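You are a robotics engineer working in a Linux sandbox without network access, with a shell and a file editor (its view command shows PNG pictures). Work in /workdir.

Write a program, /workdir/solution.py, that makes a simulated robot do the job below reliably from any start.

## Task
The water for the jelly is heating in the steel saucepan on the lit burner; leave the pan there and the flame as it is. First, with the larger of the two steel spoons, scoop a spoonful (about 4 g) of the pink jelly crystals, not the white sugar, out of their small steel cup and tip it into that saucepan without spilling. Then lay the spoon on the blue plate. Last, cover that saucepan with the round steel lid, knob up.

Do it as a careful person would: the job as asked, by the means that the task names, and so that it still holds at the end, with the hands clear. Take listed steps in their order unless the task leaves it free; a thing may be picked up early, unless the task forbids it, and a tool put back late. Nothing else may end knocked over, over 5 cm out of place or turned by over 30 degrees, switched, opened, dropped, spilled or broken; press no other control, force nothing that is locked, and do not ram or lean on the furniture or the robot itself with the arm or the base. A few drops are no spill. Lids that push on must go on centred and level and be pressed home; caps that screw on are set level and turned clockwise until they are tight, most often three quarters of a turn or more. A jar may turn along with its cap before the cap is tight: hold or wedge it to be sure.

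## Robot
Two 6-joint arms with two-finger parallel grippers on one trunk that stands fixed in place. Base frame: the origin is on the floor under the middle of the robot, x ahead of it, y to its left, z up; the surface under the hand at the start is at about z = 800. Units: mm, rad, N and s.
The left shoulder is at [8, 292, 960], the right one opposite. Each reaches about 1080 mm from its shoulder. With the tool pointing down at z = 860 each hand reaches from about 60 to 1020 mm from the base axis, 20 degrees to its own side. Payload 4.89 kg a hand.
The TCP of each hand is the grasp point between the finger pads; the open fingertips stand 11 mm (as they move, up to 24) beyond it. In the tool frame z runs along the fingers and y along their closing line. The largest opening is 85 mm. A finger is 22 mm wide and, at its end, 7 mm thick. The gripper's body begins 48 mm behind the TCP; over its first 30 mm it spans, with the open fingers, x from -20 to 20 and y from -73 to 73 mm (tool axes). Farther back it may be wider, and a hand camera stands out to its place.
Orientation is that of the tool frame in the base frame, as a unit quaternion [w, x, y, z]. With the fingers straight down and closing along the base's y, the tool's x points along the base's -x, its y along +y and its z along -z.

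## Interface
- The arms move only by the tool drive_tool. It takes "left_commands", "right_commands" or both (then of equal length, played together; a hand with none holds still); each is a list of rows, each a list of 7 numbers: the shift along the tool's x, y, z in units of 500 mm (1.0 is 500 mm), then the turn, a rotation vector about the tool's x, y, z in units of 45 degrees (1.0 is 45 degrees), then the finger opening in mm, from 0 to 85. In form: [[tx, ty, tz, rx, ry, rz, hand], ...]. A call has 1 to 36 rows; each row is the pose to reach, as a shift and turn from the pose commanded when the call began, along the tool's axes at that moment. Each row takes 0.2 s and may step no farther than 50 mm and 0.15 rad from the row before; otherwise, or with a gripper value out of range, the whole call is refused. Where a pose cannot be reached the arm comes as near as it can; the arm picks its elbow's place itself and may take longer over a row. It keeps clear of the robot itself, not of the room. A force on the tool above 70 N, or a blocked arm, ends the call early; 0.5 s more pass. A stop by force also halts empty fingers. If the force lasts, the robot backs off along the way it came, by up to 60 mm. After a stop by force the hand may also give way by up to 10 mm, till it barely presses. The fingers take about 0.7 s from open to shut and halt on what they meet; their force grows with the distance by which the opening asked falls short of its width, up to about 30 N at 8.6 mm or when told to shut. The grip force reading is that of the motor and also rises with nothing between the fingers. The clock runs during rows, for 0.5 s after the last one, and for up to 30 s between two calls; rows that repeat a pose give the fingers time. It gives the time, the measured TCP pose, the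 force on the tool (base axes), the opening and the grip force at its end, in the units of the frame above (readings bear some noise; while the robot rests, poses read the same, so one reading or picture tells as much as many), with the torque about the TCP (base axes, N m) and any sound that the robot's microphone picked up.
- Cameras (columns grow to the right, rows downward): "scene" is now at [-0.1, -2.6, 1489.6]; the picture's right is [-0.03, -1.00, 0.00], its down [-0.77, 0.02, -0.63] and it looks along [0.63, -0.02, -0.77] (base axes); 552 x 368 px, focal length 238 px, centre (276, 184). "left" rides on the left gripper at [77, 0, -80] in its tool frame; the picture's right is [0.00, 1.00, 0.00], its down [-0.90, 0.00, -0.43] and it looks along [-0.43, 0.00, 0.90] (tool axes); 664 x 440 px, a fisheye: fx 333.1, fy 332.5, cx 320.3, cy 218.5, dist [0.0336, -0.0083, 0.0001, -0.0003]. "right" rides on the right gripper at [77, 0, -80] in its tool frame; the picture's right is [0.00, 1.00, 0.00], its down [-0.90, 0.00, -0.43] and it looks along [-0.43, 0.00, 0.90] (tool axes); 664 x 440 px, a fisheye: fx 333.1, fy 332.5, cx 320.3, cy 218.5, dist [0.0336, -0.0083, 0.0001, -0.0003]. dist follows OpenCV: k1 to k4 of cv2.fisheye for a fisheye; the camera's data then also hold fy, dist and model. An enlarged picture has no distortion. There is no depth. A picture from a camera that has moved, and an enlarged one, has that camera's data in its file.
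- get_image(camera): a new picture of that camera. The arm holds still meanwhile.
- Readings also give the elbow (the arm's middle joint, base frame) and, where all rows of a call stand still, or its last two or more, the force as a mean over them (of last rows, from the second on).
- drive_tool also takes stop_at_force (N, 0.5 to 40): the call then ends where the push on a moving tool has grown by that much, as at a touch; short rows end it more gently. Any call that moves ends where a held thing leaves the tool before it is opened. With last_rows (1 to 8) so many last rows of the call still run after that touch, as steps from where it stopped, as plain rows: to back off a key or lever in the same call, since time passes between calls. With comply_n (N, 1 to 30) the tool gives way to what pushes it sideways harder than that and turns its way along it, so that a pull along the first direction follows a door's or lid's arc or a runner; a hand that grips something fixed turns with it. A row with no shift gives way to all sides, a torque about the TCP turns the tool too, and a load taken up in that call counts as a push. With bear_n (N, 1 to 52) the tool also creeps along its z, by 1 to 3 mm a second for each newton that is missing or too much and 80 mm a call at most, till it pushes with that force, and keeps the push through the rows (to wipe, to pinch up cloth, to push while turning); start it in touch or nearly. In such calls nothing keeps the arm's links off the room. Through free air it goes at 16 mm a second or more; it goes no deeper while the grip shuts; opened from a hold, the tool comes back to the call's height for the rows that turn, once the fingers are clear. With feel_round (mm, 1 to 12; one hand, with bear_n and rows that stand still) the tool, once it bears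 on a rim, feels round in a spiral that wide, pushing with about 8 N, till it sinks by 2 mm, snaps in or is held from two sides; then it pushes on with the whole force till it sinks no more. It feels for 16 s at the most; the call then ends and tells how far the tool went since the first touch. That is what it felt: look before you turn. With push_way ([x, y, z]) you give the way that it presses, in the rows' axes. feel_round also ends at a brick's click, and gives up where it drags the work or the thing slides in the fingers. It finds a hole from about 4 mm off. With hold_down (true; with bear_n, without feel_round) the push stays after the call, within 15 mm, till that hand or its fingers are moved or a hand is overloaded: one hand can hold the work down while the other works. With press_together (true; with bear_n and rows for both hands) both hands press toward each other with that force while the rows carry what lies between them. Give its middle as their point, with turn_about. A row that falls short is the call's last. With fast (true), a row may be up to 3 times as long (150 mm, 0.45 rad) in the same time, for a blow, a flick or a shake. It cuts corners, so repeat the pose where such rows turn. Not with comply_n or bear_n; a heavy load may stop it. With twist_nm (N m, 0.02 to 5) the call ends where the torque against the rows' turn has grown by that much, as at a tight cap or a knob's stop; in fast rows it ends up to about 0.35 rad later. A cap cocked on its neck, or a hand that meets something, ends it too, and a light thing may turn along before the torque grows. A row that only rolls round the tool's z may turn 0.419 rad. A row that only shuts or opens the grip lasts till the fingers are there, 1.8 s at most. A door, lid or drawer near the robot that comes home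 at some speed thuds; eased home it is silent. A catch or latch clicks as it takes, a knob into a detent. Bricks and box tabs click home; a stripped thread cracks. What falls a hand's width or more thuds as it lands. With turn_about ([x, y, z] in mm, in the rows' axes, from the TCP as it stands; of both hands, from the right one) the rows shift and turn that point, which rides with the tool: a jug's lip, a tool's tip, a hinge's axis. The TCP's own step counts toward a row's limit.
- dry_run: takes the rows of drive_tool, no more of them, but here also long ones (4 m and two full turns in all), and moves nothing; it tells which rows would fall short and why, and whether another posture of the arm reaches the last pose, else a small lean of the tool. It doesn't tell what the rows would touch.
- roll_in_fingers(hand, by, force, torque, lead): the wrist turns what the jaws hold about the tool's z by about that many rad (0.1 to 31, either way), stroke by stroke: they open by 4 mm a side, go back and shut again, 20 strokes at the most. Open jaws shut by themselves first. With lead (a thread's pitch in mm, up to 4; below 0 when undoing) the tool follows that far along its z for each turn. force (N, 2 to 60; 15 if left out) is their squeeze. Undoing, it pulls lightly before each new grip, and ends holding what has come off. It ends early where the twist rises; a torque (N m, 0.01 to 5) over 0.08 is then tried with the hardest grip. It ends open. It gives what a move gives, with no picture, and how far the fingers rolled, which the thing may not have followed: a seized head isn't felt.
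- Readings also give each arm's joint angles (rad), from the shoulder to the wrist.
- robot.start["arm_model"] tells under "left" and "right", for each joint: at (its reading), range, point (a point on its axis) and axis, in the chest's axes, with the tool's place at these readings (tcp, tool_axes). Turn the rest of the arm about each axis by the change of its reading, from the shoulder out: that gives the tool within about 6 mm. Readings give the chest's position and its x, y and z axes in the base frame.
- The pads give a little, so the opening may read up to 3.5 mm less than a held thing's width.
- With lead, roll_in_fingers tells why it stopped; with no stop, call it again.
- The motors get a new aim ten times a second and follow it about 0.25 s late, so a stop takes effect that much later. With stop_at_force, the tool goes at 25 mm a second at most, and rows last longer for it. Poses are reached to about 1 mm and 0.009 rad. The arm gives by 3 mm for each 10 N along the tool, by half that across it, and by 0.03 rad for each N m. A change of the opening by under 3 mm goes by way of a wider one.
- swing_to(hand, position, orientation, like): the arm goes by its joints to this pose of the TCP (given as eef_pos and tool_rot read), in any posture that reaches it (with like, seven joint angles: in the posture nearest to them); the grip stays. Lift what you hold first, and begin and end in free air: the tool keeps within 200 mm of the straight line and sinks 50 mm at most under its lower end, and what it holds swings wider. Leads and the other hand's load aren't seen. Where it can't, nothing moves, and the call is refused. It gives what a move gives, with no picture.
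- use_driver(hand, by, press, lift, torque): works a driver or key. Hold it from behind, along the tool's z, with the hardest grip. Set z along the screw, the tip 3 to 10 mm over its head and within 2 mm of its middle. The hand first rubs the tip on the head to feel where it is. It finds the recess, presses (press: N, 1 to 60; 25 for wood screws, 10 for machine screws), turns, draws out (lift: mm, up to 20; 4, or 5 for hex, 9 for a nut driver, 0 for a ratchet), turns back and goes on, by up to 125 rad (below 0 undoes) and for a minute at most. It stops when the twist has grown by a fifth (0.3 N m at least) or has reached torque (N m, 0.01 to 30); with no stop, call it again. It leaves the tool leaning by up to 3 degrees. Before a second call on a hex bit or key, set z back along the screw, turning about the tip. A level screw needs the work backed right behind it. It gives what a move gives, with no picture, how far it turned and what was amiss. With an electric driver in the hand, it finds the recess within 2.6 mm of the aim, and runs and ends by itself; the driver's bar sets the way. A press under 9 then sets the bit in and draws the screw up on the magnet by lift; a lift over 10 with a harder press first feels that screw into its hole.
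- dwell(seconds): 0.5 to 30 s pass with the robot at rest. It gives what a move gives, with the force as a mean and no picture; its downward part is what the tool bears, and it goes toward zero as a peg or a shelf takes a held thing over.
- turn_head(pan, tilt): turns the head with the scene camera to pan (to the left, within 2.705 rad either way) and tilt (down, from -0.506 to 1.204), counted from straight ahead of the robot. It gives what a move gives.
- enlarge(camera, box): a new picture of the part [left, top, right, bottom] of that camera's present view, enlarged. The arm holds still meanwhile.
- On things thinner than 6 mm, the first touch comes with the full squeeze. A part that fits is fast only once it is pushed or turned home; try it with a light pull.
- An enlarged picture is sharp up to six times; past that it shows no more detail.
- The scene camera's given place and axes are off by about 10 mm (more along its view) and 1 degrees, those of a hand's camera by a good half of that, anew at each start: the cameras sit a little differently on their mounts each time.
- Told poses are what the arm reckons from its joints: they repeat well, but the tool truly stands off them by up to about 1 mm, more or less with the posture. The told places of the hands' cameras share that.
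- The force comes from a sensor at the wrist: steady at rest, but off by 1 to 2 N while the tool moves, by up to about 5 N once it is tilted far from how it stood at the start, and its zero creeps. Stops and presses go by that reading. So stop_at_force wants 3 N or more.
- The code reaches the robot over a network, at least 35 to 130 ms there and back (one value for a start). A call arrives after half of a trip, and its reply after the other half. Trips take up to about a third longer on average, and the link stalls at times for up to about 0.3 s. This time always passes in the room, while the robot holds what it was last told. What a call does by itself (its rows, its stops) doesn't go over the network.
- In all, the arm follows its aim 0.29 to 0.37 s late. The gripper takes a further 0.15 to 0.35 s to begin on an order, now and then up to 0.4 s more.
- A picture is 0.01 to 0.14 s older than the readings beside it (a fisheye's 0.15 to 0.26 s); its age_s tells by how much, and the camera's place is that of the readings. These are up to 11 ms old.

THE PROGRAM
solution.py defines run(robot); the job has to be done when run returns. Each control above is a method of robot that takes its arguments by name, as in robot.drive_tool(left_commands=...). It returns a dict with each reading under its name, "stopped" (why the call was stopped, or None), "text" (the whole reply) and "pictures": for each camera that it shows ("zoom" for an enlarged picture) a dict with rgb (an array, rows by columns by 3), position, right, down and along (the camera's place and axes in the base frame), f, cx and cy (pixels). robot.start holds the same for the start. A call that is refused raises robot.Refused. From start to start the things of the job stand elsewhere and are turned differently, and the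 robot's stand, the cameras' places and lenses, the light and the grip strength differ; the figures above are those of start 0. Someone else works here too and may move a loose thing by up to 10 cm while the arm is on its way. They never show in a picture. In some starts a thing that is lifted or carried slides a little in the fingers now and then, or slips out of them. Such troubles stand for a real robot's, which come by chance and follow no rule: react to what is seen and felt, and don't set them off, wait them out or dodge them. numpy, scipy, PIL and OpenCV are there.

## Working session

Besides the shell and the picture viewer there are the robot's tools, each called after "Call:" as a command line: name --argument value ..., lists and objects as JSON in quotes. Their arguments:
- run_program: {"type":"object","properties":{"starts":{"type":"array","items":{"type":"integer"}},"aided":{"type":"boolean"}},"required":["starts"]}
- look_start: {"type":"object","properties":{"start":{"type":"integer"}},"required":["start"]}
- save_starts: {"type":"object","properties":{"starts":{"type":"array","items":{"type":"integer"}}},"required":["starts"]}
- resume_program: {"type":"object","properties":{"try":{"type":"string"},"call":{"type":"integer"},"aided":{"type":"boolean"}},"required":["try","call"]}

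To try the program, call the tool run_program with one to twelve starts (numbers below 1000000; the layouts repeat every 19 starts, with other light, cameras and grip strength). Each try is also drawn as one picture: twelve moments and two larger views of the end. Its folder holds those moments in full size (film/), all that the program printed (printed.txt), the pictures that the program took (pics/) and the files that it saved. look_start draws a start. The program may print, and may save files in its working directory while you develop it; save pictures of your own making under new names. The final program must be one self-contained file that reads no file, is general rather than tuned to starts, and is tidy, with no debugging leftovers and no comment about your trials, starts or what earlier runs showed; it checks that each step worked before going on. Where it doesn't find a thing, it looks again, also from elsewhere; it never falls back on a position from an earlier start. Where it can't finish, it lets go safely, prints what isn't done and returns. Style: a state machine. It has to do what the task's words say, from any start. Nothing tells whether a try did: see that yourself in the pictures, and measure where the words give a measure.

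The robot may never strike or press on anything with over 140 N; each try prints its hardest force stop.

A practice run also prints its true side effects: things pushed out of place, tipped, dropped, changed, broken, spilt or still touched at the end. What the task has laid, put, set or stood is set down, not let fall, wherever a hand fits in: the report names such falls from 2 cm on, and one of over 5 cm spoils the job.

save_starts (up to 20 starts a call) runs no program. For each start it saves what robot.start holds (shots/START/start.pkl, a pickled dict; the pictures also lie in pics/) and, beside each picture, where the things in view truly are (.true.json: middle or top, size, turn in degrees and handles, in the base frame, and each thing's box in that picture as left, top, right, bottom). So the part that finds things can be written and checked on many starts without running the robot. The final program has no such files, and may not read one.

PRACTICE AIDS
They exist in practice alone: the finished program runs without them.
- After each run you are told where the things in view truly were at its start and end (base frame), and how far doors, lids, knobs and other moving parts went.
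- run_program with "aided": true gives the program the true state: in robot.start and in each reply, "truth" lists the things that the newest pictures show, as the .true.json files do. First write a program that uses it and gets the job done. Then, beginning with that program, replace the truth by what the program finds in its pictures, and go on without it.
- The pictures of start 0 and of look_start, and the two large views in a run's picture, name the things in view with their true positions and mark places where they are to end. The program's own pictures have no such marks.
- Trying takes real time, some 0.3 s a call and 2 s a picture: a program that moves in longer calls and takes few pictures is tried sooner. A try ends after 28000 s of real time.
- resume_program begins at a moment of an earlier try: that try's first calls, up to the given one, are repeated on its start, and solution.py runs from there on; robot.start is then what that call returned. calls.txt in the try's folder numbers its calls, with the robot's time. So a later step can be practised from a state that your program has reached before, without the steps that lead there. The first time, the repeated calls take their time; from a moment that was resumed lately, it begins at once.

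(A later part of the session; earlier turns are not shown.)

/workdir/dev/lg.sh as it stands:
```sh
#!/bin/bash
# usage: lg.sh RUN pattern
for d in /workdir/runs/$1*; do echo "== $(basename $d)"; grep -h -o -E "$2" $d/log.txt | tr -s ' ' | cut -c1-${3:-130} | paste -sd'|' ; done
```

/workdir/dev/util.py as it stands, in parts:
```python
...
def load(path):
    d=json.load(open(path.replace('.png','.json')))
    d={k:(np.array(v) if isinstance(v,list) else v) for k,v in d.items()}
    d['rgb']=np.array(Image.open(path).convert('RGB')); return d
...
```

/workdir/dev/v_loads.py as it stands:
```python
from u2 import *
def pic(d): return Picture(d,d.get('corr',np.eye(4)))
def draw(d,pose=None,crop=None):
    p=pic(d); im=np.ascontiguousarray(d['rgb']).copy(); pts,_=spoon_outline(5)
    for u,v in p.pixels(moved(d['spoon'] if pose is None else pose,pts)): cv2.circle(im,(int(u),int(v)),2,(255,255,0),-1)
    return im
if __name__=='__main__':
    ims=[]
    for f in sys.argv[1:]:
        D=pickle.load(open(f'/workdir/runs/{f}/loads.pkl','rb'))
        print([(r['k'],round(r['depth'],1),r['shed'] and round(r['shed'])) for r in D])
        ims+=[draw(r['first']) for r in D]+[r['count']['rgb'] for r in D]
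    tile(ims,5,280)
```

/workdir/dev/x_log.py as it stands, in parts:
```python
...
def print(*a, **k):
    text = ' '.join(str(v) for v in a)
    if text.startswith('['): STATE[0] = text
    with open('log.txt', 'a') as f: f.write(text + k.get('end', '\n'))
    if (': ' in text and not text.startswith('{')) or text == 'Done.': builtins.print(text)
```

```bash
cd /workdir && dev/lg.sh 019 "^\[[a-z_]+\] |gripped.*|in hand.*|^[a-z_]+: .*|lying roll.* spoon" 62 | sed 's/\[resume\] |//g; s/\[recover\] |//g' | cut -c1-1700
```

```text
== 019_start57
[survey] |[find_pan] |[take_spoon] |lying roll -2.0 0.98 0.99 spoon|lying roll -6.0 0.92 0.87 spoon|lying roll -3.0 0.78 0.79 spoon|gripped 40.0 True 8.3 [-1.8 -1.7 0.9]|in hand [ 0.2 -0.2 2.3] [-2. -2. -0.] 0.96 8.3|in hand [-1.2 -1.5 1.6] [ 4. -1. -1.] 0.82 8.3|[weigh] |in hand [-0.3 -1.1 2.1] [ 2. -2. -1.] 0.84 8.3|[scoop] |in hand [-1.9 1.3 2.1] [-6. -2. 1.] 0.76 8.3|[weigh] |in hand [-0.1 1.4 2.8] [-6. -2. 1.] 0.82 8.3|weigh: right arm: the arm fell short|[resume] 
== 019_start59
[survey] |[find_pan] |[take_spoon] |lying roll -1.0 0.96 0.97 spoon|lying roll -18.0 0.2 0.23 spoon|take_spoon: the spoon is not where it was|lying roll 11.0 0.87 0.98 spoon|lying roll 11.0 0.73 0.91 spoon|lying roll 11.0 0.7 0.88 spoon|gripped 40.0 True 8.3 [ 1. -0.2 -0.6]|in hand [-2.6 1.5 2.1] [18. -1. 2.] 0.79 8.3|[relay_spoon] |[take_spoon] |lying roll 2.0 0.96 0.95 spoon|lying roll 4.0 0.86 0.82 spoon|lying roll -5.0 0.76 0.8 spoon|gripped 40.0 True 8.3 [ 1.4 0.3 -0.4]|in hand [-0.5 0.1 1.4] [ 9. -1. 0.] 0.9 8.3|[relay_spoon] |[take_spoon] |lying roll -2.0 0.97 0.97 spoon|lying roll -5.0 0.85 0.86 spoon|lying roll -6.0 0.76 0.75 spoon|gripped 40.0 True 8.3 [ 1. 0. -0.8]|in hand [-0.6 -0.9 2.7] [ 5. -2. -1.] 0.84 8.3|lying roll -3.0 0.93 0.92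 spoon|lying roll -3.0 0.9 0.9 spoon|lying roll 0.0 0.88 0.9 spoon|gripped 10.0 True 8.3 [-0.5 -0.1 0.4]|take_spoon: right arm: the fingers are empty|lying roll -1.0 0.93 0.94 spoon|lying roll 1.0 0.9 0.91 spoon|lying roll -1.0 0.85 0.85 spoon|gripped 10.0 True 8.3 [0. 0.3 0.3]|in hand [-11.5 -0.3 41.8] [ 3. -32. 1.] 0.91 8.3|[relay_spoon] |[take_spoon] |lying roll -1.0 0.94 0.95 spoon|lying roll -1.0 0.9 0.88 spoon|lying roll 3.0 0.79 0.79 spoon|gripped 40.0 True 8.3 [-1.1 0.5 1.4]|in hand [0.1 0. 2.4] [-2. -2. -0.] 0.94 8.3|in hand [-1.4 -0.5 1.1] [ 0. -1. -0.] 0.83 8.3|[weigh] |in hand [-0.6 -0.5 3.2] [ 1. -3. -0.] 0.75 8.3|[scoop] |in hand [-12.5 -1.4 -1.6] [ 7. 1. -1.] 0.82 7.3|[weigh] |in hand [-10.7 -1.6 -1.2] [ 9. 0. -1.] 0.75 7.3|weigh: right arm: the arm fell short|[resume] 
== 019_start62
[survey] |[find_pan] |[take_spoon] |lying roll -2.0 0.97 0.97 spoon|lying roll 0.0 0.83 0.82 spoon|lying roll -1.0 0.8 0.79 spoon|gripped 40.0 True 8.5 [ 2.1 -3.2 -0.3]|in hand [-0.3 0.6 1.8] [-4. -1. 0.] 0.85 8.5|in hand [-0.5 1. 1.1] [-7. -1. 1.] 0.89 8.5|[weigh] |in hand [0.6 1.9 2.1] [-8. -2. 1.] 0.77 8.5|[scoop] |in hand [-1. -0.4 0.6] [ 1. -1. -0.] 0.79 8.5|[weigh] |in hand [-0.6 0.3 2.5] [-1. -2. 0.] 0.84 8.5|weigh: right arm: the arm fell short|[resume] 
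== 019_start67
[survey] |[find_pan] |[take_spoon] |lying roll -1.0 0.93 0.92 spoon|lying roll -1.0 0.89 0.89 spoon|lying roll -2.0 0.75 0.79 spoon|gripped 40.0 True 8.5 [0.4 0.2 0.5]|in hand [-0.3 -0.2 1.6] [-2. -1. -0.] 0.97 8.5|lying roll -12.0 0.8 0.96 spoon|lying roll -13.0 0.74 0.92 spoon|lying roll -13.0 0.74 0.92 spoon|gripped 40.0 True 8.5 [-0.1 -0.1 0.5]|in hand [-1. -1.3 1.8] [-5. -1. -1.] 0.94 8.5|in hand [-2.6 -1.5 0.8] [-0. -1. -1.] 0.88 8.5|[weigh] |in hand [-1.2 -1.8 1.7] [ 2. -1. -1.] 0.81 8.5|[scoop] |in hand [-2.1 0.9 -3.8] [-2. 3. 1.] 0.86 8.2|[weigh] |in hand [-1.2 0.5 -1.7] [-1. 1. 0.] 0.82 8.2|weigh: right arm: the arm fell short|[resume] 
== 019_start73
[survey] |[find_pan] |[take_spoon] |lying roll 0.0 0.95 0.95 spoon|lying roll 0.0 0.91 0.91 spoon|lying roll -3.0 0.84 0.84 spoon|gripped 40.0 True 7.9 [0.5 0.2 0.5]|in hand [-1.1 1.1 -8.3] [-7. 6. 1.] 0.82 7.9|lying roll 13.0 0.87 0.98 spoon|lying roll 13.0 0.64 0.92 spoon|lying roll 11.0 0.72 0.93 spoon|gripped 40.0 True 8.3 [0.9 0.4 0.9]|in hand [-0.2 1.7 0.4] [-3. -0. 1.] 0.87 8.3|in hand [-1.6 -0.1 0.9] [ 7. -1. 0.] 0.89 8.3|[weigh] |in hand [-0.4 -1.1 -0.6] [ 6. 0. -1.] 0.77 7.9|[scoop] |in hand [-14.5 -0.9 -10.5] [ 2. 8. -1.] 0.86 7.2|[weigh] |in hand [-18.3 -0.7 -11.3] [ 1. 9. -1.] 0.75 6.5|weigh: right arm: what it held has slipped out|lying roll -2.0 1.0 1.0 spoon|lying roll -2.0 0.94 0.95 spoon|lying roll -1.0 0.9 0.9 spoon|gripped 40.0 True 7.9 [-0.6 0. 1. ]|in hand [-1. -0.7 0.9] [ 4. -1. -0.] 0.94 7.9|in hand [-2.1 -0.5 0.6] [ 2. -1. -0.] 0.85 7.9|[weigh] |in hand [-1. -1. 1.8] [ 5. -1. -1.] 0.8 7.9|[scoop] |in hand [-6.5 -1. -3.5] [ 6. 3. -1.] 0.88 7.6|[weigh] |in hand [-5.6 -0.8 -3.6] [ 3. 3. -1.] 0.89 7.6|[scoop] |in hand [-16.1 -0.6 -7.7] [ 2. 6. -1.] 0.9 6.8|[weigh] |in hand [-14.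 -1. -7.7] [ 6. 6. -1.] 0.73 6.8|[scoop] |in hand [-21.2 -1.7 -11.1] [ 8. 9. -2.] 0.81 6.5|[relay_spoon] |[take_spoon] |lying roll -15.0 0.83 0.97 spoon|lying roll -13.0 0.66 0.93 spoon|lying roll -11.0 0.7 0.93 spoon|gripped 40.0 True 7.9 [ 0. -0.3 0.7]|in hand [-2.6 -0.5 -8.1] [ 3. 6. -1.] 0.88 7.9|in hand [-2.5 -1.3 -8.7] [ 6. 7. -1.] 0.82 7.9|[weigh] |in hand [-2.3 -1. -6.3] [ 4. 5. -1.] 0.83 7.9
== 019_start75
[survey] |[find_pan] |[take_spoon] |lying roll -2.0 1.0 0.99 spoon|lying roll 2.0 0.9 0.91 spoon|lying roll -28.0 0.2 0.23 spoon|take_spoon: the spoon is not where it was|lying roll -11.0 0.82 0.98 spoon|lying roll -13.0 0.71 0.96 spoon|lying roll -11.0 0.72 0.9 spoon|gripped 40.0 True 8.5 [-0.3 0.2 1.4]|in hand [-0.3 -0.2 2.1] [-3. -2. -0.] 0.94 8.5|in hand [-1.7 -1.3 1.6] [ 1. -1. -1.] 0.83 8.5|[weigh] |in hand [-0.4 -2.4 2.9] [ 6. -2. -2.] 0.81 8.5|[scoop] |in hand [-1.5 -0.8 2.6] [ 1. -2. -1.] 0.87 8.5|[weigh] |in hand [-0.4 -2. 6.1] [ 9. -5. -1.] 0.74 8.5|[scoop] |in hand [-1.1 0.6 6.1] [-1. -5. 0.] 0.9 8.5|scoop: right arm: the arm fell short|[give_up] 
```

```bash
cd /workdir/dev && python3 mkset.py 019_start57 019_start59 019_start62 019_start67 019_start73 019_start75; python3 - <<'EOF'
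import pickle,glob
for f in sorted(glob.glob('/workdir/runs/019*/loads.pkl')):
    print(f[-18:],[(r['k'],round(r['exit']),round(r['depth'],1),'count' in r) for r in pickle.load(open(f,'rb'))])
EOF
```

```text
019_start73 one=6.6 91(d0.0 e37 sh0.76 r6) 97(d2.0 e32 sh0.80 r6) 63(d1.7 e39 sh0.85 r6) 55(d1.9 e41 sh0.71 r3) sum 306
019_start75 one=6.6 98(d0.0 e34 sh0.81 r5) 57(d2.2 e37 sh0.78 r9) sum 155
_start57/loads.pkl [(0, 43, 0.0, False)]
_start59/loads.pkl [(0, 37, 0.0, False)]
_start62/loads.pkl [(0, 40, 0.0, False)]
_start67/loads.pkl [(0, 37, 0.0, False)]
_start73/loads.pkl [(0, 37, 0.0, True), (1, 32, 2.0, True), (2, 39, 1.7, True), (3, 41, 1.9, True)]
_start75/loads.pkl [(0, 34, 0.0, True), (1, 37, 2.2, True)]
```

```bash
cd /workdir && ls -la . src dev && wc -l src/*.py && cat dev/build.sh && cat src/a_core.py
```

```text
.:
total 104
drwxr-xr-x  9 agent agent  4096 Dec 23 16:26 .
drwxr-xr-x 22 root  root   4096 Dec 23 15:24 ..
drwxr-xr-x  2 agent agent  4096 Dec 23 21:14 __pycache__
drwxr-xr-x  3 agent agent  4096 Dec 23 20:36 dev
drwxr-xr-x  2 agent agent  4096 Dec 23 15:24 pics
drwxr-xr-x 50 agent agent  4096 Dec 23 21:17 runs
drwxr-xr-x 21 agent agent  4096 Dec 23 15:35 shots
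-rw-r--r--  1 agent agent 67555 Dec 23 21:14 solution.py
drwxr-xr-x  2 agent agent  4096 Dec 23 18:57 src
drwxr-xr-x  3 agent agent  4096 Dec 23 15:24 start0

dev:
total 140404
drwxr-xr-x 3 agent agent      4096 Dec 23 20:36 .
drwxr-xr-x 9 agent agent      4096 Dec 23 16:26 ..
-rw-r--r-- 1 agent agent      4762 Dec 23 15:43 base.py
-rwxr-xr-x 1 agent agent       113 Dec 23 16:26 build.sh
-rw-r--r-- 1 agent agent      3450 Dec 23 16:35 corr.pkl
-rw-r--r-- 1 agent agent      3450 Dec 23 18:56 corr2.pkl
-rw-r--r-- 1 agent agent      1116 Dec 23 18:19 count.py
-rw-r--r-- 1 agent agent      1127 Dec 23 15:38 e1.py
-rw-r--r-- 1 agent agent      1066 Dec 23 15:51 e2.py
-rw-r--r-- 1 agent agent      1349 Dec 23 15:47 e2run.py
-rw-r--r-- 1 agent agent      1108 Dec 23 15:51 e3run.py
-rw-r--r-- 1 agent agent      1146 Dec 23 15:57 e4run.py
-rwxr-xr-x 1 agent agent       180 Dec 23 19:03 lg.sh
-rw-r--r-- 1 agent agent   1838026 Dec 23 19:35 m.png
-rw-r--r-- 1 agent agent      1723 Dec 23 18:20 mkset.py
-rw-r--r-- 1 agent agent       545 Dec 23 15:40 mont.py
-rw-r--r-- 1 agent agent   1900364 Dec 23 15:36 sc0.png
-rw-r--r-- 1 agent agent   1820794 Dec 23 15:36 sc1.png
-rw-r--r-- 1 agent agent   2017945 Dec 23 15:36 sc2.png
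-rw-r--r-- 1 agent agent 135957147 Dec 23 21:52 set.pkl
-rw-r--r-- 1 agent agent     56721 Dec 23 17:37 sol_v1.py
drwxr-xr-x 2 agent agent      4096 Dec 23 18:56 src_v2
-rw-r--r-- 1 agent agent       860 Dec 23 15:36 summ.py
-rw-r--r-- 1 agent agent      1086 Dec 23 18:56 t_cal.py
-rw-r--r-- 1 agent agent      1526 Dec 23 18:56 t_cal2.py
-rw-r--r-- 1 agent agent       454 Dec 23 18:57 t_clut.py
-rw-r--r-- 1 agent agent       884 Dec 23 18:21 t_est.py
-rw-r--r-- 1 agent agent      1126 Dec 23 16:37 t_find.py
-rw-r--r-- 1 agent agent       479 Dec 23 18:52 t_fing.py
-rw-r--r-- 1 agent agent      1195 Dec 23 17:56 t_hand.py
-rw-r--r-- 1 agent agent      1187 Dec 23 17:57 t_hand2.py
-rw-r--r-- 1 agent agent       751 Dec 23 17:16 t_lean.py
-rw-r--r-- 1 agent agent       741 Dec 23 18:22 t_lidh.py
-rw-r--r-- 1 agent agent       235 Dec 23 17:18 t_lidv.py
-rw-r--r-- 1 agent agent      2526 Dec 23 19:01 t_mc.py
-rw-r--r-- 1 agent agent      1213 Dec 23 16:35 t_pan.py
-rw-r--r-- 1 agent agent      1360 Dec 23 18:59 t_plan.py
-rw-r--r-- 1 agent agent      2187 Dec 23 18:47 t_roll.py
-rw-r--r-- 1 agent agent      1519 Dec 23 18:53 t_root.py
-rw-r--r-- 1 agent agent      1831 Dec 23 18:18 t_six.py
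-rw-r--r-- 1 agent agent       834 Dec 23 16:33 u2.py
-rw-r--r-- 1 agent agent      1243 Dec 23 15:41 util.py
-rw-r--r-- 1 agent agent       486 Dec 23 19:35 v_bowl.py
-rw-r--r-- 1 agent agent       629 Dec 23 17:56 v_loads.py
-rw-r--r-- 1 agent agent      1866 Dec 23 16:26 x_collect.py
-rw-r--r-- 1 agent agent      4001 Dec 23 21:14 x_load.py
-rw-r--r-- 1 agent agent       529 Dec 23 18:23 x_log.py
-rw-r--r-- 1 agent agent      2259 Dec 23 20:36 x_mass.py

src:
total 84
drwxr-xr-x 2 agent agent  4096 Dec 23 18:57 .
drwxr-xr-x 9 agent agent  4096 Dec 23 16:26 ..
-rw-r--r-- 1 agent agent 17058 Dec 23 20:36 a_core.py
-rw-r--r-- 1 agent agent  3811 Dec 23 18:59 b_camera.py
-rw-r--r-- 1 agent agent  5017 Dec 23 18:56 c_rims.py
-rw-r--r-- 1 agent agent 11012 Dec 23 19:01 d_find.py
-rw-r--r-- 1 agent agent   199 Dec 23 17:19 e_load.py
-rw-r--r-- 1 agent agent 25928 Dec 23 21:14 f_job.py
  383 src/a_core.py
   86 src/b_camera.py
  103 src/c_rims.py
  217 src/d_find.py
    7 src/e_load.py
  538 src/f_job.py
 1334 total
#!/bin/bash
cd /workdir; cat src/*.py "$@" > solution.py; python3 -m py_compile solution.py && wc -l solution.py
"""Scoop jelly crystals into the saucepan, lay the spoon on the plate, put the lid on.

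The right hand works the spoon and the left hand the lid.  All places come from the
hand cameras, which are calibrated on the way.  Units: mm, rad, g.  Poses are 4 x 4
matrices in the base frame.
"""
import itertools
import math
from collections import namedtuple

import cv2
import numpy as np
from scipy.optimize import least_squares
from scipy.spatial.transform import Rotation

X, Y, Z = np.eye(3)
rad = math.radians

COUNTER = 800.0
CUP_RADIUS, CUP_HEIGHT = 42.1, 41.5
PLATE_RADIUS, PLATE_HEIGHT = 100.6, 19.5
LID_RADIUS, LID_EDGE, LID_HEIGHT = 78.5, 4.7, 33.0
PAN_RADIUS, PAN_RIM = 72.0, 991.5


class Trouble(Exception):
    """A step did not work out; the state machine decides how to go on."""


# ---------------------------------------------------------------- geometry

def unit(v):
    v = np.asarray(v, float)
    return v / np.linalg.norm(v, axis=-1, keepdims=True)


def wrap(angle):
    return (angle + math.pi) % (2 * math.pi) - math.pi


def heading(yaw):
    return np.array([math.cos(yaw), math.sin(yaw), 0.0])


def shift(v):
    pose = np.eye(4)
    pose[:3, 3] = v
    return pose


def turn(v):
    pose = np.eye(4)
    pose[:3, :3] = Rotation.from_rotvec(v).as_matrix()
    return pose


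def frame(place, yaw=0.0, pitch=0.0, roll=0.0):
    """A frame at `place` whose x heads along `yaw` and dips by `pitch`."""
    return shift(place) @ turn(yaw * Z) @ turn(pitch * Y) @ turn(roll * X)


def inv(pose):
    return np.linalg.inv(pose)


def moved(pose, points):
    return np.asarray(points, float) @ pose[:3, :3].T + pose[:3, 3]


def rotvec(pose):
    return Rotation.from_matrix(pose[..., :3, :3]).as_rotvec()


def yaw_of(pose):
    return math.atan2(pose[1, 0], pose[0, 0])


def gap(a, b):
    """Distance and angle between two poses."""
    return np.linalg.norm(a[:3, 3] - b[:3, 3]), np.linalg.norm(rotvec(inv(a) @ b))


def straight(poses, step=35.0, angle=0.12):
    """Straight moves through `poses`, cut into short steps; the first pose is kept."""
    path = [poses[0]]
    for a, b in zip(poses, poses[1:]):
        way, spin = b[:3, 3] - a[:3, 3], rotvec(inv(a) @ b)
        n = math.ceil(max(np.linalg.norm(way) / step, np.linalg.norm(spin) / angle) - 1e-6)
        path += [shift(way * k / n) @ a @ turn(spin * k / n) for k in range(1, n + 1)]


def leaning_tool(lean):
    """Tool axes for a grasp from above and behind, the camera over the thing's +x side."""
    return turn(-lean * Y) @ turn(math.pi * X)


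# ---------------------------------------------------------------- arm model

class Kinematics:
    """One arm in its elbow-up posture.  The left arm is the right one's mirror image."""

    def __init__(self, start, side):
        model = start["arm_model"][side]
        point, tcp = np.array(model["point"]), np.array(model["tcp"])
        self.mirror = np.diag([1.0, -1.0 if side == "left" else 1.0, 1.0, 1.0])
        self.base = (point[0] + start["chest position"]) @ self.mirror[:3, :3]
        across = np.array(model["axis"][1])
        self.upper = np.linalg.norm(np.cross(point[3] - point[1], across))
        self.fore = np.linalg.norm(np.cross(point[4] - point[3], across))
        self.offset = abs((point[5] - point[0]) @ across)
        self.link = abs((point[6] - point[5]) @ model["axis"][5])
        self.hand = abs((tcp - point[5]) @ model["axis"][6])
        self.limits = np.delete(np.array(model["range"]), 2, axis=0)

    def joints(self, poses):
        """Joint angles for each pose; NaN where it is out of reach."""
        poses = self.mirror @ np.reshape(poses, (-1, 4, 4)) @ self.mirror
        x, z = poses[:, :3, 0], poses[:, :3, 2]
        wrist = poses[:, :3, 3] - self.hand * z - self.base
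        with np.errstate(invalid="ignore", divide="ignore"):
            pan = (np.arctan2(wrist[:, 1], wrist[:, 0])
                   - np.arcsin(self.offset / np.hypot(wrist[:, 0], wrist[:, 1])))
            out = np.stack([np.cos(pan), np.sin(pan), 0 * pan], axis=1)
            across = np.cross(Z, out)
            link = unit(np.cross(z, across))
            end = wrist - self.link * link
            a, b = (end * out).sum(1), end[:, 2]
            elbow = np.arccos((a * a + b * b - self.upper ** 2 - self.fore ** 2)
                              / (2 * self.upper * self.fore))
            lift = np.arctan2(a, b) - np.arctan2(self.fore * np.sin(elbow),
                                                 self.upper + self.fore * np.cos(elbow))
            bend = lift + elbow + math.pi / 2 - np.arctan2((link * out).sum(1), link[:, 2])
            middle = self.limits[3].mean()
            swing = np.arccos((z * across).sum(1))
            spin = np.arctan2((np.cross(x, link) * z).sum(1), -(link * x).sum(1))
            return np.stack([pan, lift, elbow, wrap(bend - middle) + middle, swing, spin], axis=1)

    def chain(self, joints):
        """Tool poses, and the elbow, the forearm's end and the two wrist centres."""
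        pan, lift, elbow, bend, swing, spin = np.reshape(joints, (-1, 6)).T[:, :, None]
        out = np.cos(pan) * X + np.sin(pan) * Y
        across = np.cross(Z, out)

        def leaning(angle):
            return np.sin(angle) * out + np.cos(angle) * Z

        knee = self.base + self.upper * leaning(lift)
        end = knee + self.fore * leaning(lift + elbow)
        link = leaning(lift + elbow + math.pi / 2 - bend)
        inner = end + self.offset * across
        wrist = inner + self.link * link
        z = np.cos(swing) * across + np.sin(swing) * np.cross(across, link)
        x = -np.cos(spin) * link - np.sin(spin) * np.cross(z, link)
        poses = np.tile(np.eye(4), (len(z), 1, 1))
        poses[:, :3] = np.stack([x, np.cross(z, x), z, wrist + self.hand * z], axis=2)
        points = np.stack([knee, end, inner, wrist], axis=1) @ self.mirror[:3, :3]
        return self.mirror @ poses @ self.mirror, points

    def slack(self, joints):
        """The least angle left to a joint's stop, a stretched or folded elbow or a straight wrist."""
        if np.isnan(joints).any() or np.abs(np.diff(joints, axis=0)).max(initial=0) > 1.0:
            return -1.0
        return min((joints - self.limits[:, 0]).min(), (self.limits[:, 1] - joints).min(),
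                   joints[:, 2].min() - 0.2, 2.65 - joints[:, 2].max(),
                   np.sin(joints[:, 4]).min() - 0.25)


def hand_spheres(opening):
    """The hand as spheres (x, y, z, radius) in the tool frame; the pads' twelve come first."""
    half = opening / 2
    tip = math.sqrt(57.5 ** 2 - (half - 5.5) ** 2) - 33
    finger = ((7, half + 3.5, tip - 4, 4.2), (6, half + 5, tip - 16, 6), (5, half + 5, tip - 29, 7),
              (10, half + 8, tip - 44, 10), (2, half + 22, tip - 51, 12),
              (2, half / 2 + 37, tip / 2 - 61, 15), (0, 52, -72, 22))
    body = [(0, 0, -80, 32), (0, 0, -115, 44), (0, 0, -155, 42), (0, 0, -195, 42),
            (0, 0, -255, 52), (83, 0, -103, 25), (55, 0, -120, 13), (-40, 0, -105, 29)]
    return np.array([(i * x, k * y, z, r) for x, y, z, r in finger
                     for i in (-1, 1) for k in (-1, 1)] + body)


def carried(spheres, pose):
    return np.c_[moved(pose, spheres[:, :3]), spheres[:, 3]]


def box_distance(points, low, high):
    excess = np.maximum(np.subtract(low, points), points - high)
    return np.linalg.norm(np.maximum(excess, 0), axis=-1) + np.minimum(excess.max(-1), 0)


def post_distance(points, centre, radius, top):
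    side = np.linalg.norm(points[..., :2] - centre[:2], axis=-1) - radius
    up = points[..., 2] - top
    return np.hypot(np.maximum(side, 0), np.maximum(up, 0)) + np.minimum(np.maximum(side, up), 0)


def rod_distance(points, a, b):
    t = np.clip(((points - a) * (b - a)).sum(-1) / ((b - a) ** 2).sum(-1), 0, 1)
    return np.linalg.norm(points - a - t[..., None] * (b - a), axis=-1)


class Room:
    """What has been found so far, and the space that the arms must keep out of."""

    def __init__(self):
        self.cup = self.plate = self.lid = self.pan = None
        self.pan_handle = math.pi

    def distance(self, points, ignore=()):
        far = 1e4
        parts = {"counter": points[..., 2] - COUNTER,
                 "stand": box_distance(points, (-far, -150, 0), (110, 150, 1650))}
        for name, radius, height in (("cup", CUP_RADIUS, CUP_HEIGHT + 1),
                                     ("plate", PLATE_RADIUS, PLATE_HEIGHT + 1)):
            centre = getattr(self, name)
            if centre is not None:
                parts[name] = post_distance(points, centre, radius, centre[2] + height)
        if self.lid is not None:
            parts["lid"] = np.minimum(post_distance(points, self.lid, LID_RADIUS, self.lid[2] + 12),
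                                      post_distance(points, self.lid, 16, self.lid[2] + LID_HEIGHT))
        if self.pan is None:
            parts["stove"] = box_distance(points, (600, -far, 0), (far, far, 1040))
        else:
            x, y, rim = self.pan
            along = heading(self.pan_handle)
            parts["pan"] = post_distance(points, self.pan, PAN_RADIUS + 2, rim + 2)
            parts["handle"] = rod_distance(points, self.pan + 88 * along - 8 * Z,
                                           self.pan + 202 * along + 24 * Z) - 17
            parts["stove"] = np.minimum.reduce([
                box_distance(points, (x - 172, y - 540, 0), (far, y + 165, COUNTER + 92)),
                box_distance(points, (x - 120, y - 470, 0), (far, y + 115, COUNTER + 115)),
                *(box_distance(points, (x - 205, y + knob - 24, COUNTER + 32),
                               (far, y + knob + 24, COUNTER + 80)) for knob in (3, -352))])
            parts["clutter"] = np.minimum.reduce([
                post_distance(points, self.pan + (-121, 315, 0), 92, COUNTER + 60),
                box_distance(points, (x - 215, y + 400, 0), (far, far, COUNTER + 45)),
                box_distance(points, (x - 40, y + 160, 0), (far, far, COUNTER + 130)),
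                box_distance(points, (x + 40, y + 400, 0), (far, far, COUNTER + 260)),
                x + 185 - points[..., 0]])
        return np.minimum.reduce([d for name, d in parts.items() if name not in ignore])


class Arm:
    """One arm: its readings, checked paths and moves."""

    def __init__(self, robot, side, room):
        self.robot, self.side, self.room = robot, side, room
        self.model = Kinematics(robot.start, side)
        self.opening = 85.0
        self.let_go()
        self.read(robot.start)

    def hold(self, pose, spheres):
        """Note that the hand holds a thing of that shape at `pose` in the tool frame."""
        self.held, self.load = pose, carried(spheres, pose)

    def let_go(self):
        self.held, self.load = None, np.zeros((0, 4))

    def check_hold(self):
        if self.width < 1:
            self.let_go()
            raise Trouble(f"{self.side} arm: the fingers are empty")

    def holding(self, pose, point=(0, 0, 0)):
        """The tool pose that puts that point of the held thing at `pose`."""
        return pose @ shift(np.negative(point)) @ inv(self.held)

    def read(self, reply):
        w, x, y, z = reply[self.side + "_tool_rot"]
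        self.pose = shift(reply[self.side + "_eef_pos"])
        self.pose[:3, :3] = Rotation.from_quat([x, y, z, w]).as_matrix()
        self.width = reply[self.side + "_gripper_width"]
        self.force = np.array(reply[self.side + "_contact_force"])

    def clearance(self, path, touch=(), opening=None, load=None, slack=0.02):
        """The least gap to the room along `path`; the pads and the load may `touch` things."""
        path = np.reshape(path, (-1, 4, 4))
        joints = self.model.joints(path)
        if self.model.slack(joints) < slack:
            return -math.inf
        knee, end, inner, wrist = np.moveaxis(self.model.chain(joints)[1], 1, 0)
        links = np.stack([knee, (2 * knee + end) / 3, (knee + 2 * end) / 3, end,
                          (end + inner) / 2, inner, (inner + wrist) / 2], axis=1)
        radii = np.array([75, 55, 50, 60, 50, 62, 45])
        hand = hand_spheres(self.opening if opening is None else opening)
        spheres = np.vstack([self.load if load is None else load, hand])
        centres = np.einsum("nij,kj->nki", path[:, :3, :3], spheres[:, :3]) + path[:, None, :3, 3]
        tips = len(spheres) - len(hand) + 12
        return min((self.room.distance(links) - radii).min(),
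                   (self.room.distance(centres[:, :tips], touch) - spheres[:tips, 3]).min(),
                   (self.room.distance(centres[:, tips:]) - spheres[tips:, 3]).min(),
                   (rod_distance(centres, knee[:, None], end[:, None]) - spheres[:, 3] - 45).min())

    def merit(self, poses, touch, opening=None, load=None, least=6):
        """How well the straight moves through `poses` suit the arm; 0 if they don't."""
        path = straight(poses, 25, 0.2)
        room = self.clearance(path, touch, opening, load, slack=0.06)
        if room < least:
            return 0.0
        return min(room, 25) / 25 + min(self.model.slack(self.model.joints(path)), 0.3) / 0.3

    def follow(self, path, opening=None, **options):
        """Drive from the present pose through `path` and settle.  Returns why it stopped."""
        if opening is not None:
            self.opening = opening
        todo = [*path[1:], path[-1], path[-1]]
        while todo:
            base, rows = inv(self.pose), []
            while todo and len(rows) < 36:
                step = base @ todo[0]
                if rows and np.linalg.norm(rotvec(step)) > 2.8:
                    break
                rows.append([*(step[:3, 3] / 500).tolist(), *(rotvec(step) / rad(45)).tolist(),
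                             float(self.opening)])
                aim = todo.pop(0)
            reply = self.robot.drive_tool(**{self.side + "_commands": rows}, **options)
            self.read(reply)
            if "left the tool" in (reply["stopped"] or ""):
                self.let_go()
                raise Trouble(f"{self.side} arm: what it held has slipped out")
            if reply["stopped"]:
                return reply["stopped"]
            distance, angle = gap(self.pose, aim)
            if distance > 6 or angle > 0.05:
                return "the arm fell short"
        return None

    def move(self, *poses, step=35.0, angle=0.12, opening=None):
        """Straight moves that must not be stopped."""
        self.run(straight([self.pose, *poses], step, angle), opening)

    def run(self, path, opening=None):
        stopped = self.follow(path, opening)
        if stopped:
            raise Trouble(f"{self.side} arm: {stopped}")

    def feel(self, pose, force, step=4.0):
        """A slow straight move that ends at a touch.  Tells whether it did."""
        return self.follow(straight([self.pose, pose], step, 0.05), stop_at_force=force) is not None

    def grip(self, opening):
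        self.opening = opening
        self.read(self.robot.drive_tool(**{self.side + "_commands": [[0.0] * 6 + [opening]] * 2}))

    def by_joints(self, a, b):
        """The path from pose a to pose b on which every joint turns evenly."""
        ends = self.model.joints([a, b])
        if np.isnan(ends).any():
            return None
        fine = self.model.chain(np.linspace(ends[0], ends[1], 400))[0]
        effort = np.maximum(np.linalg.norm(np.diff(fine[:, :3, 3], axis=0), axis=1) / 40,
                            np.linalg.norm(rotvec(inv(fine[:-1]) @ fine[1:]), axis=1) / 0.125)
        effort = np.r_[0, np.cumsum(effort)]
        marks = np.linspace(0, effort[-1], max(2, math.ceil(effort[-1]) + 1))
        return fine[np.minimum(np.searchsorted(effort, marks), len(fine) - 1)]

    def route(self, goal, opening=None):
        """A clear path to `goal`, over the top of things if need be; None if there is none."""
        start = self.pose
        there = self.clearance(goal, opening=opening)
        if there < 0:
            return None
        needed = min(26, there, self.clearance(start, opening=opening, slack=-0.05)) - 1
        for *backs, height in itertools.product((0, 120), (0, 120), (0, 920, 980, 1050, 1120, 1200)):
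            a, b = (shift(max(0, height - pose[2, 3]) * Z - back * X) @ pose
                    for pose, back in zip((start, goal), backs))
            middle = self.by_joints(a, b)
            if middle is not None:
                path = np.concatenate([straight([start, a])[:-1], middle, straight([b, goal])[1:]])
                if self.clearance(path, opening=opening, slack=-0.05) >= needed:
                    return path
        return None

    def travel(self, *goals, opening=None):
        """Go to the first of `goals` to which there is a clear way."""
        if opening is not None:
            self.opening = opening
        for goal in goals:
            path = self.route(goal)
            if path is not None:
                return self.run(path)
        raise Trouble(f"{self.side} arm: no clear way")
```

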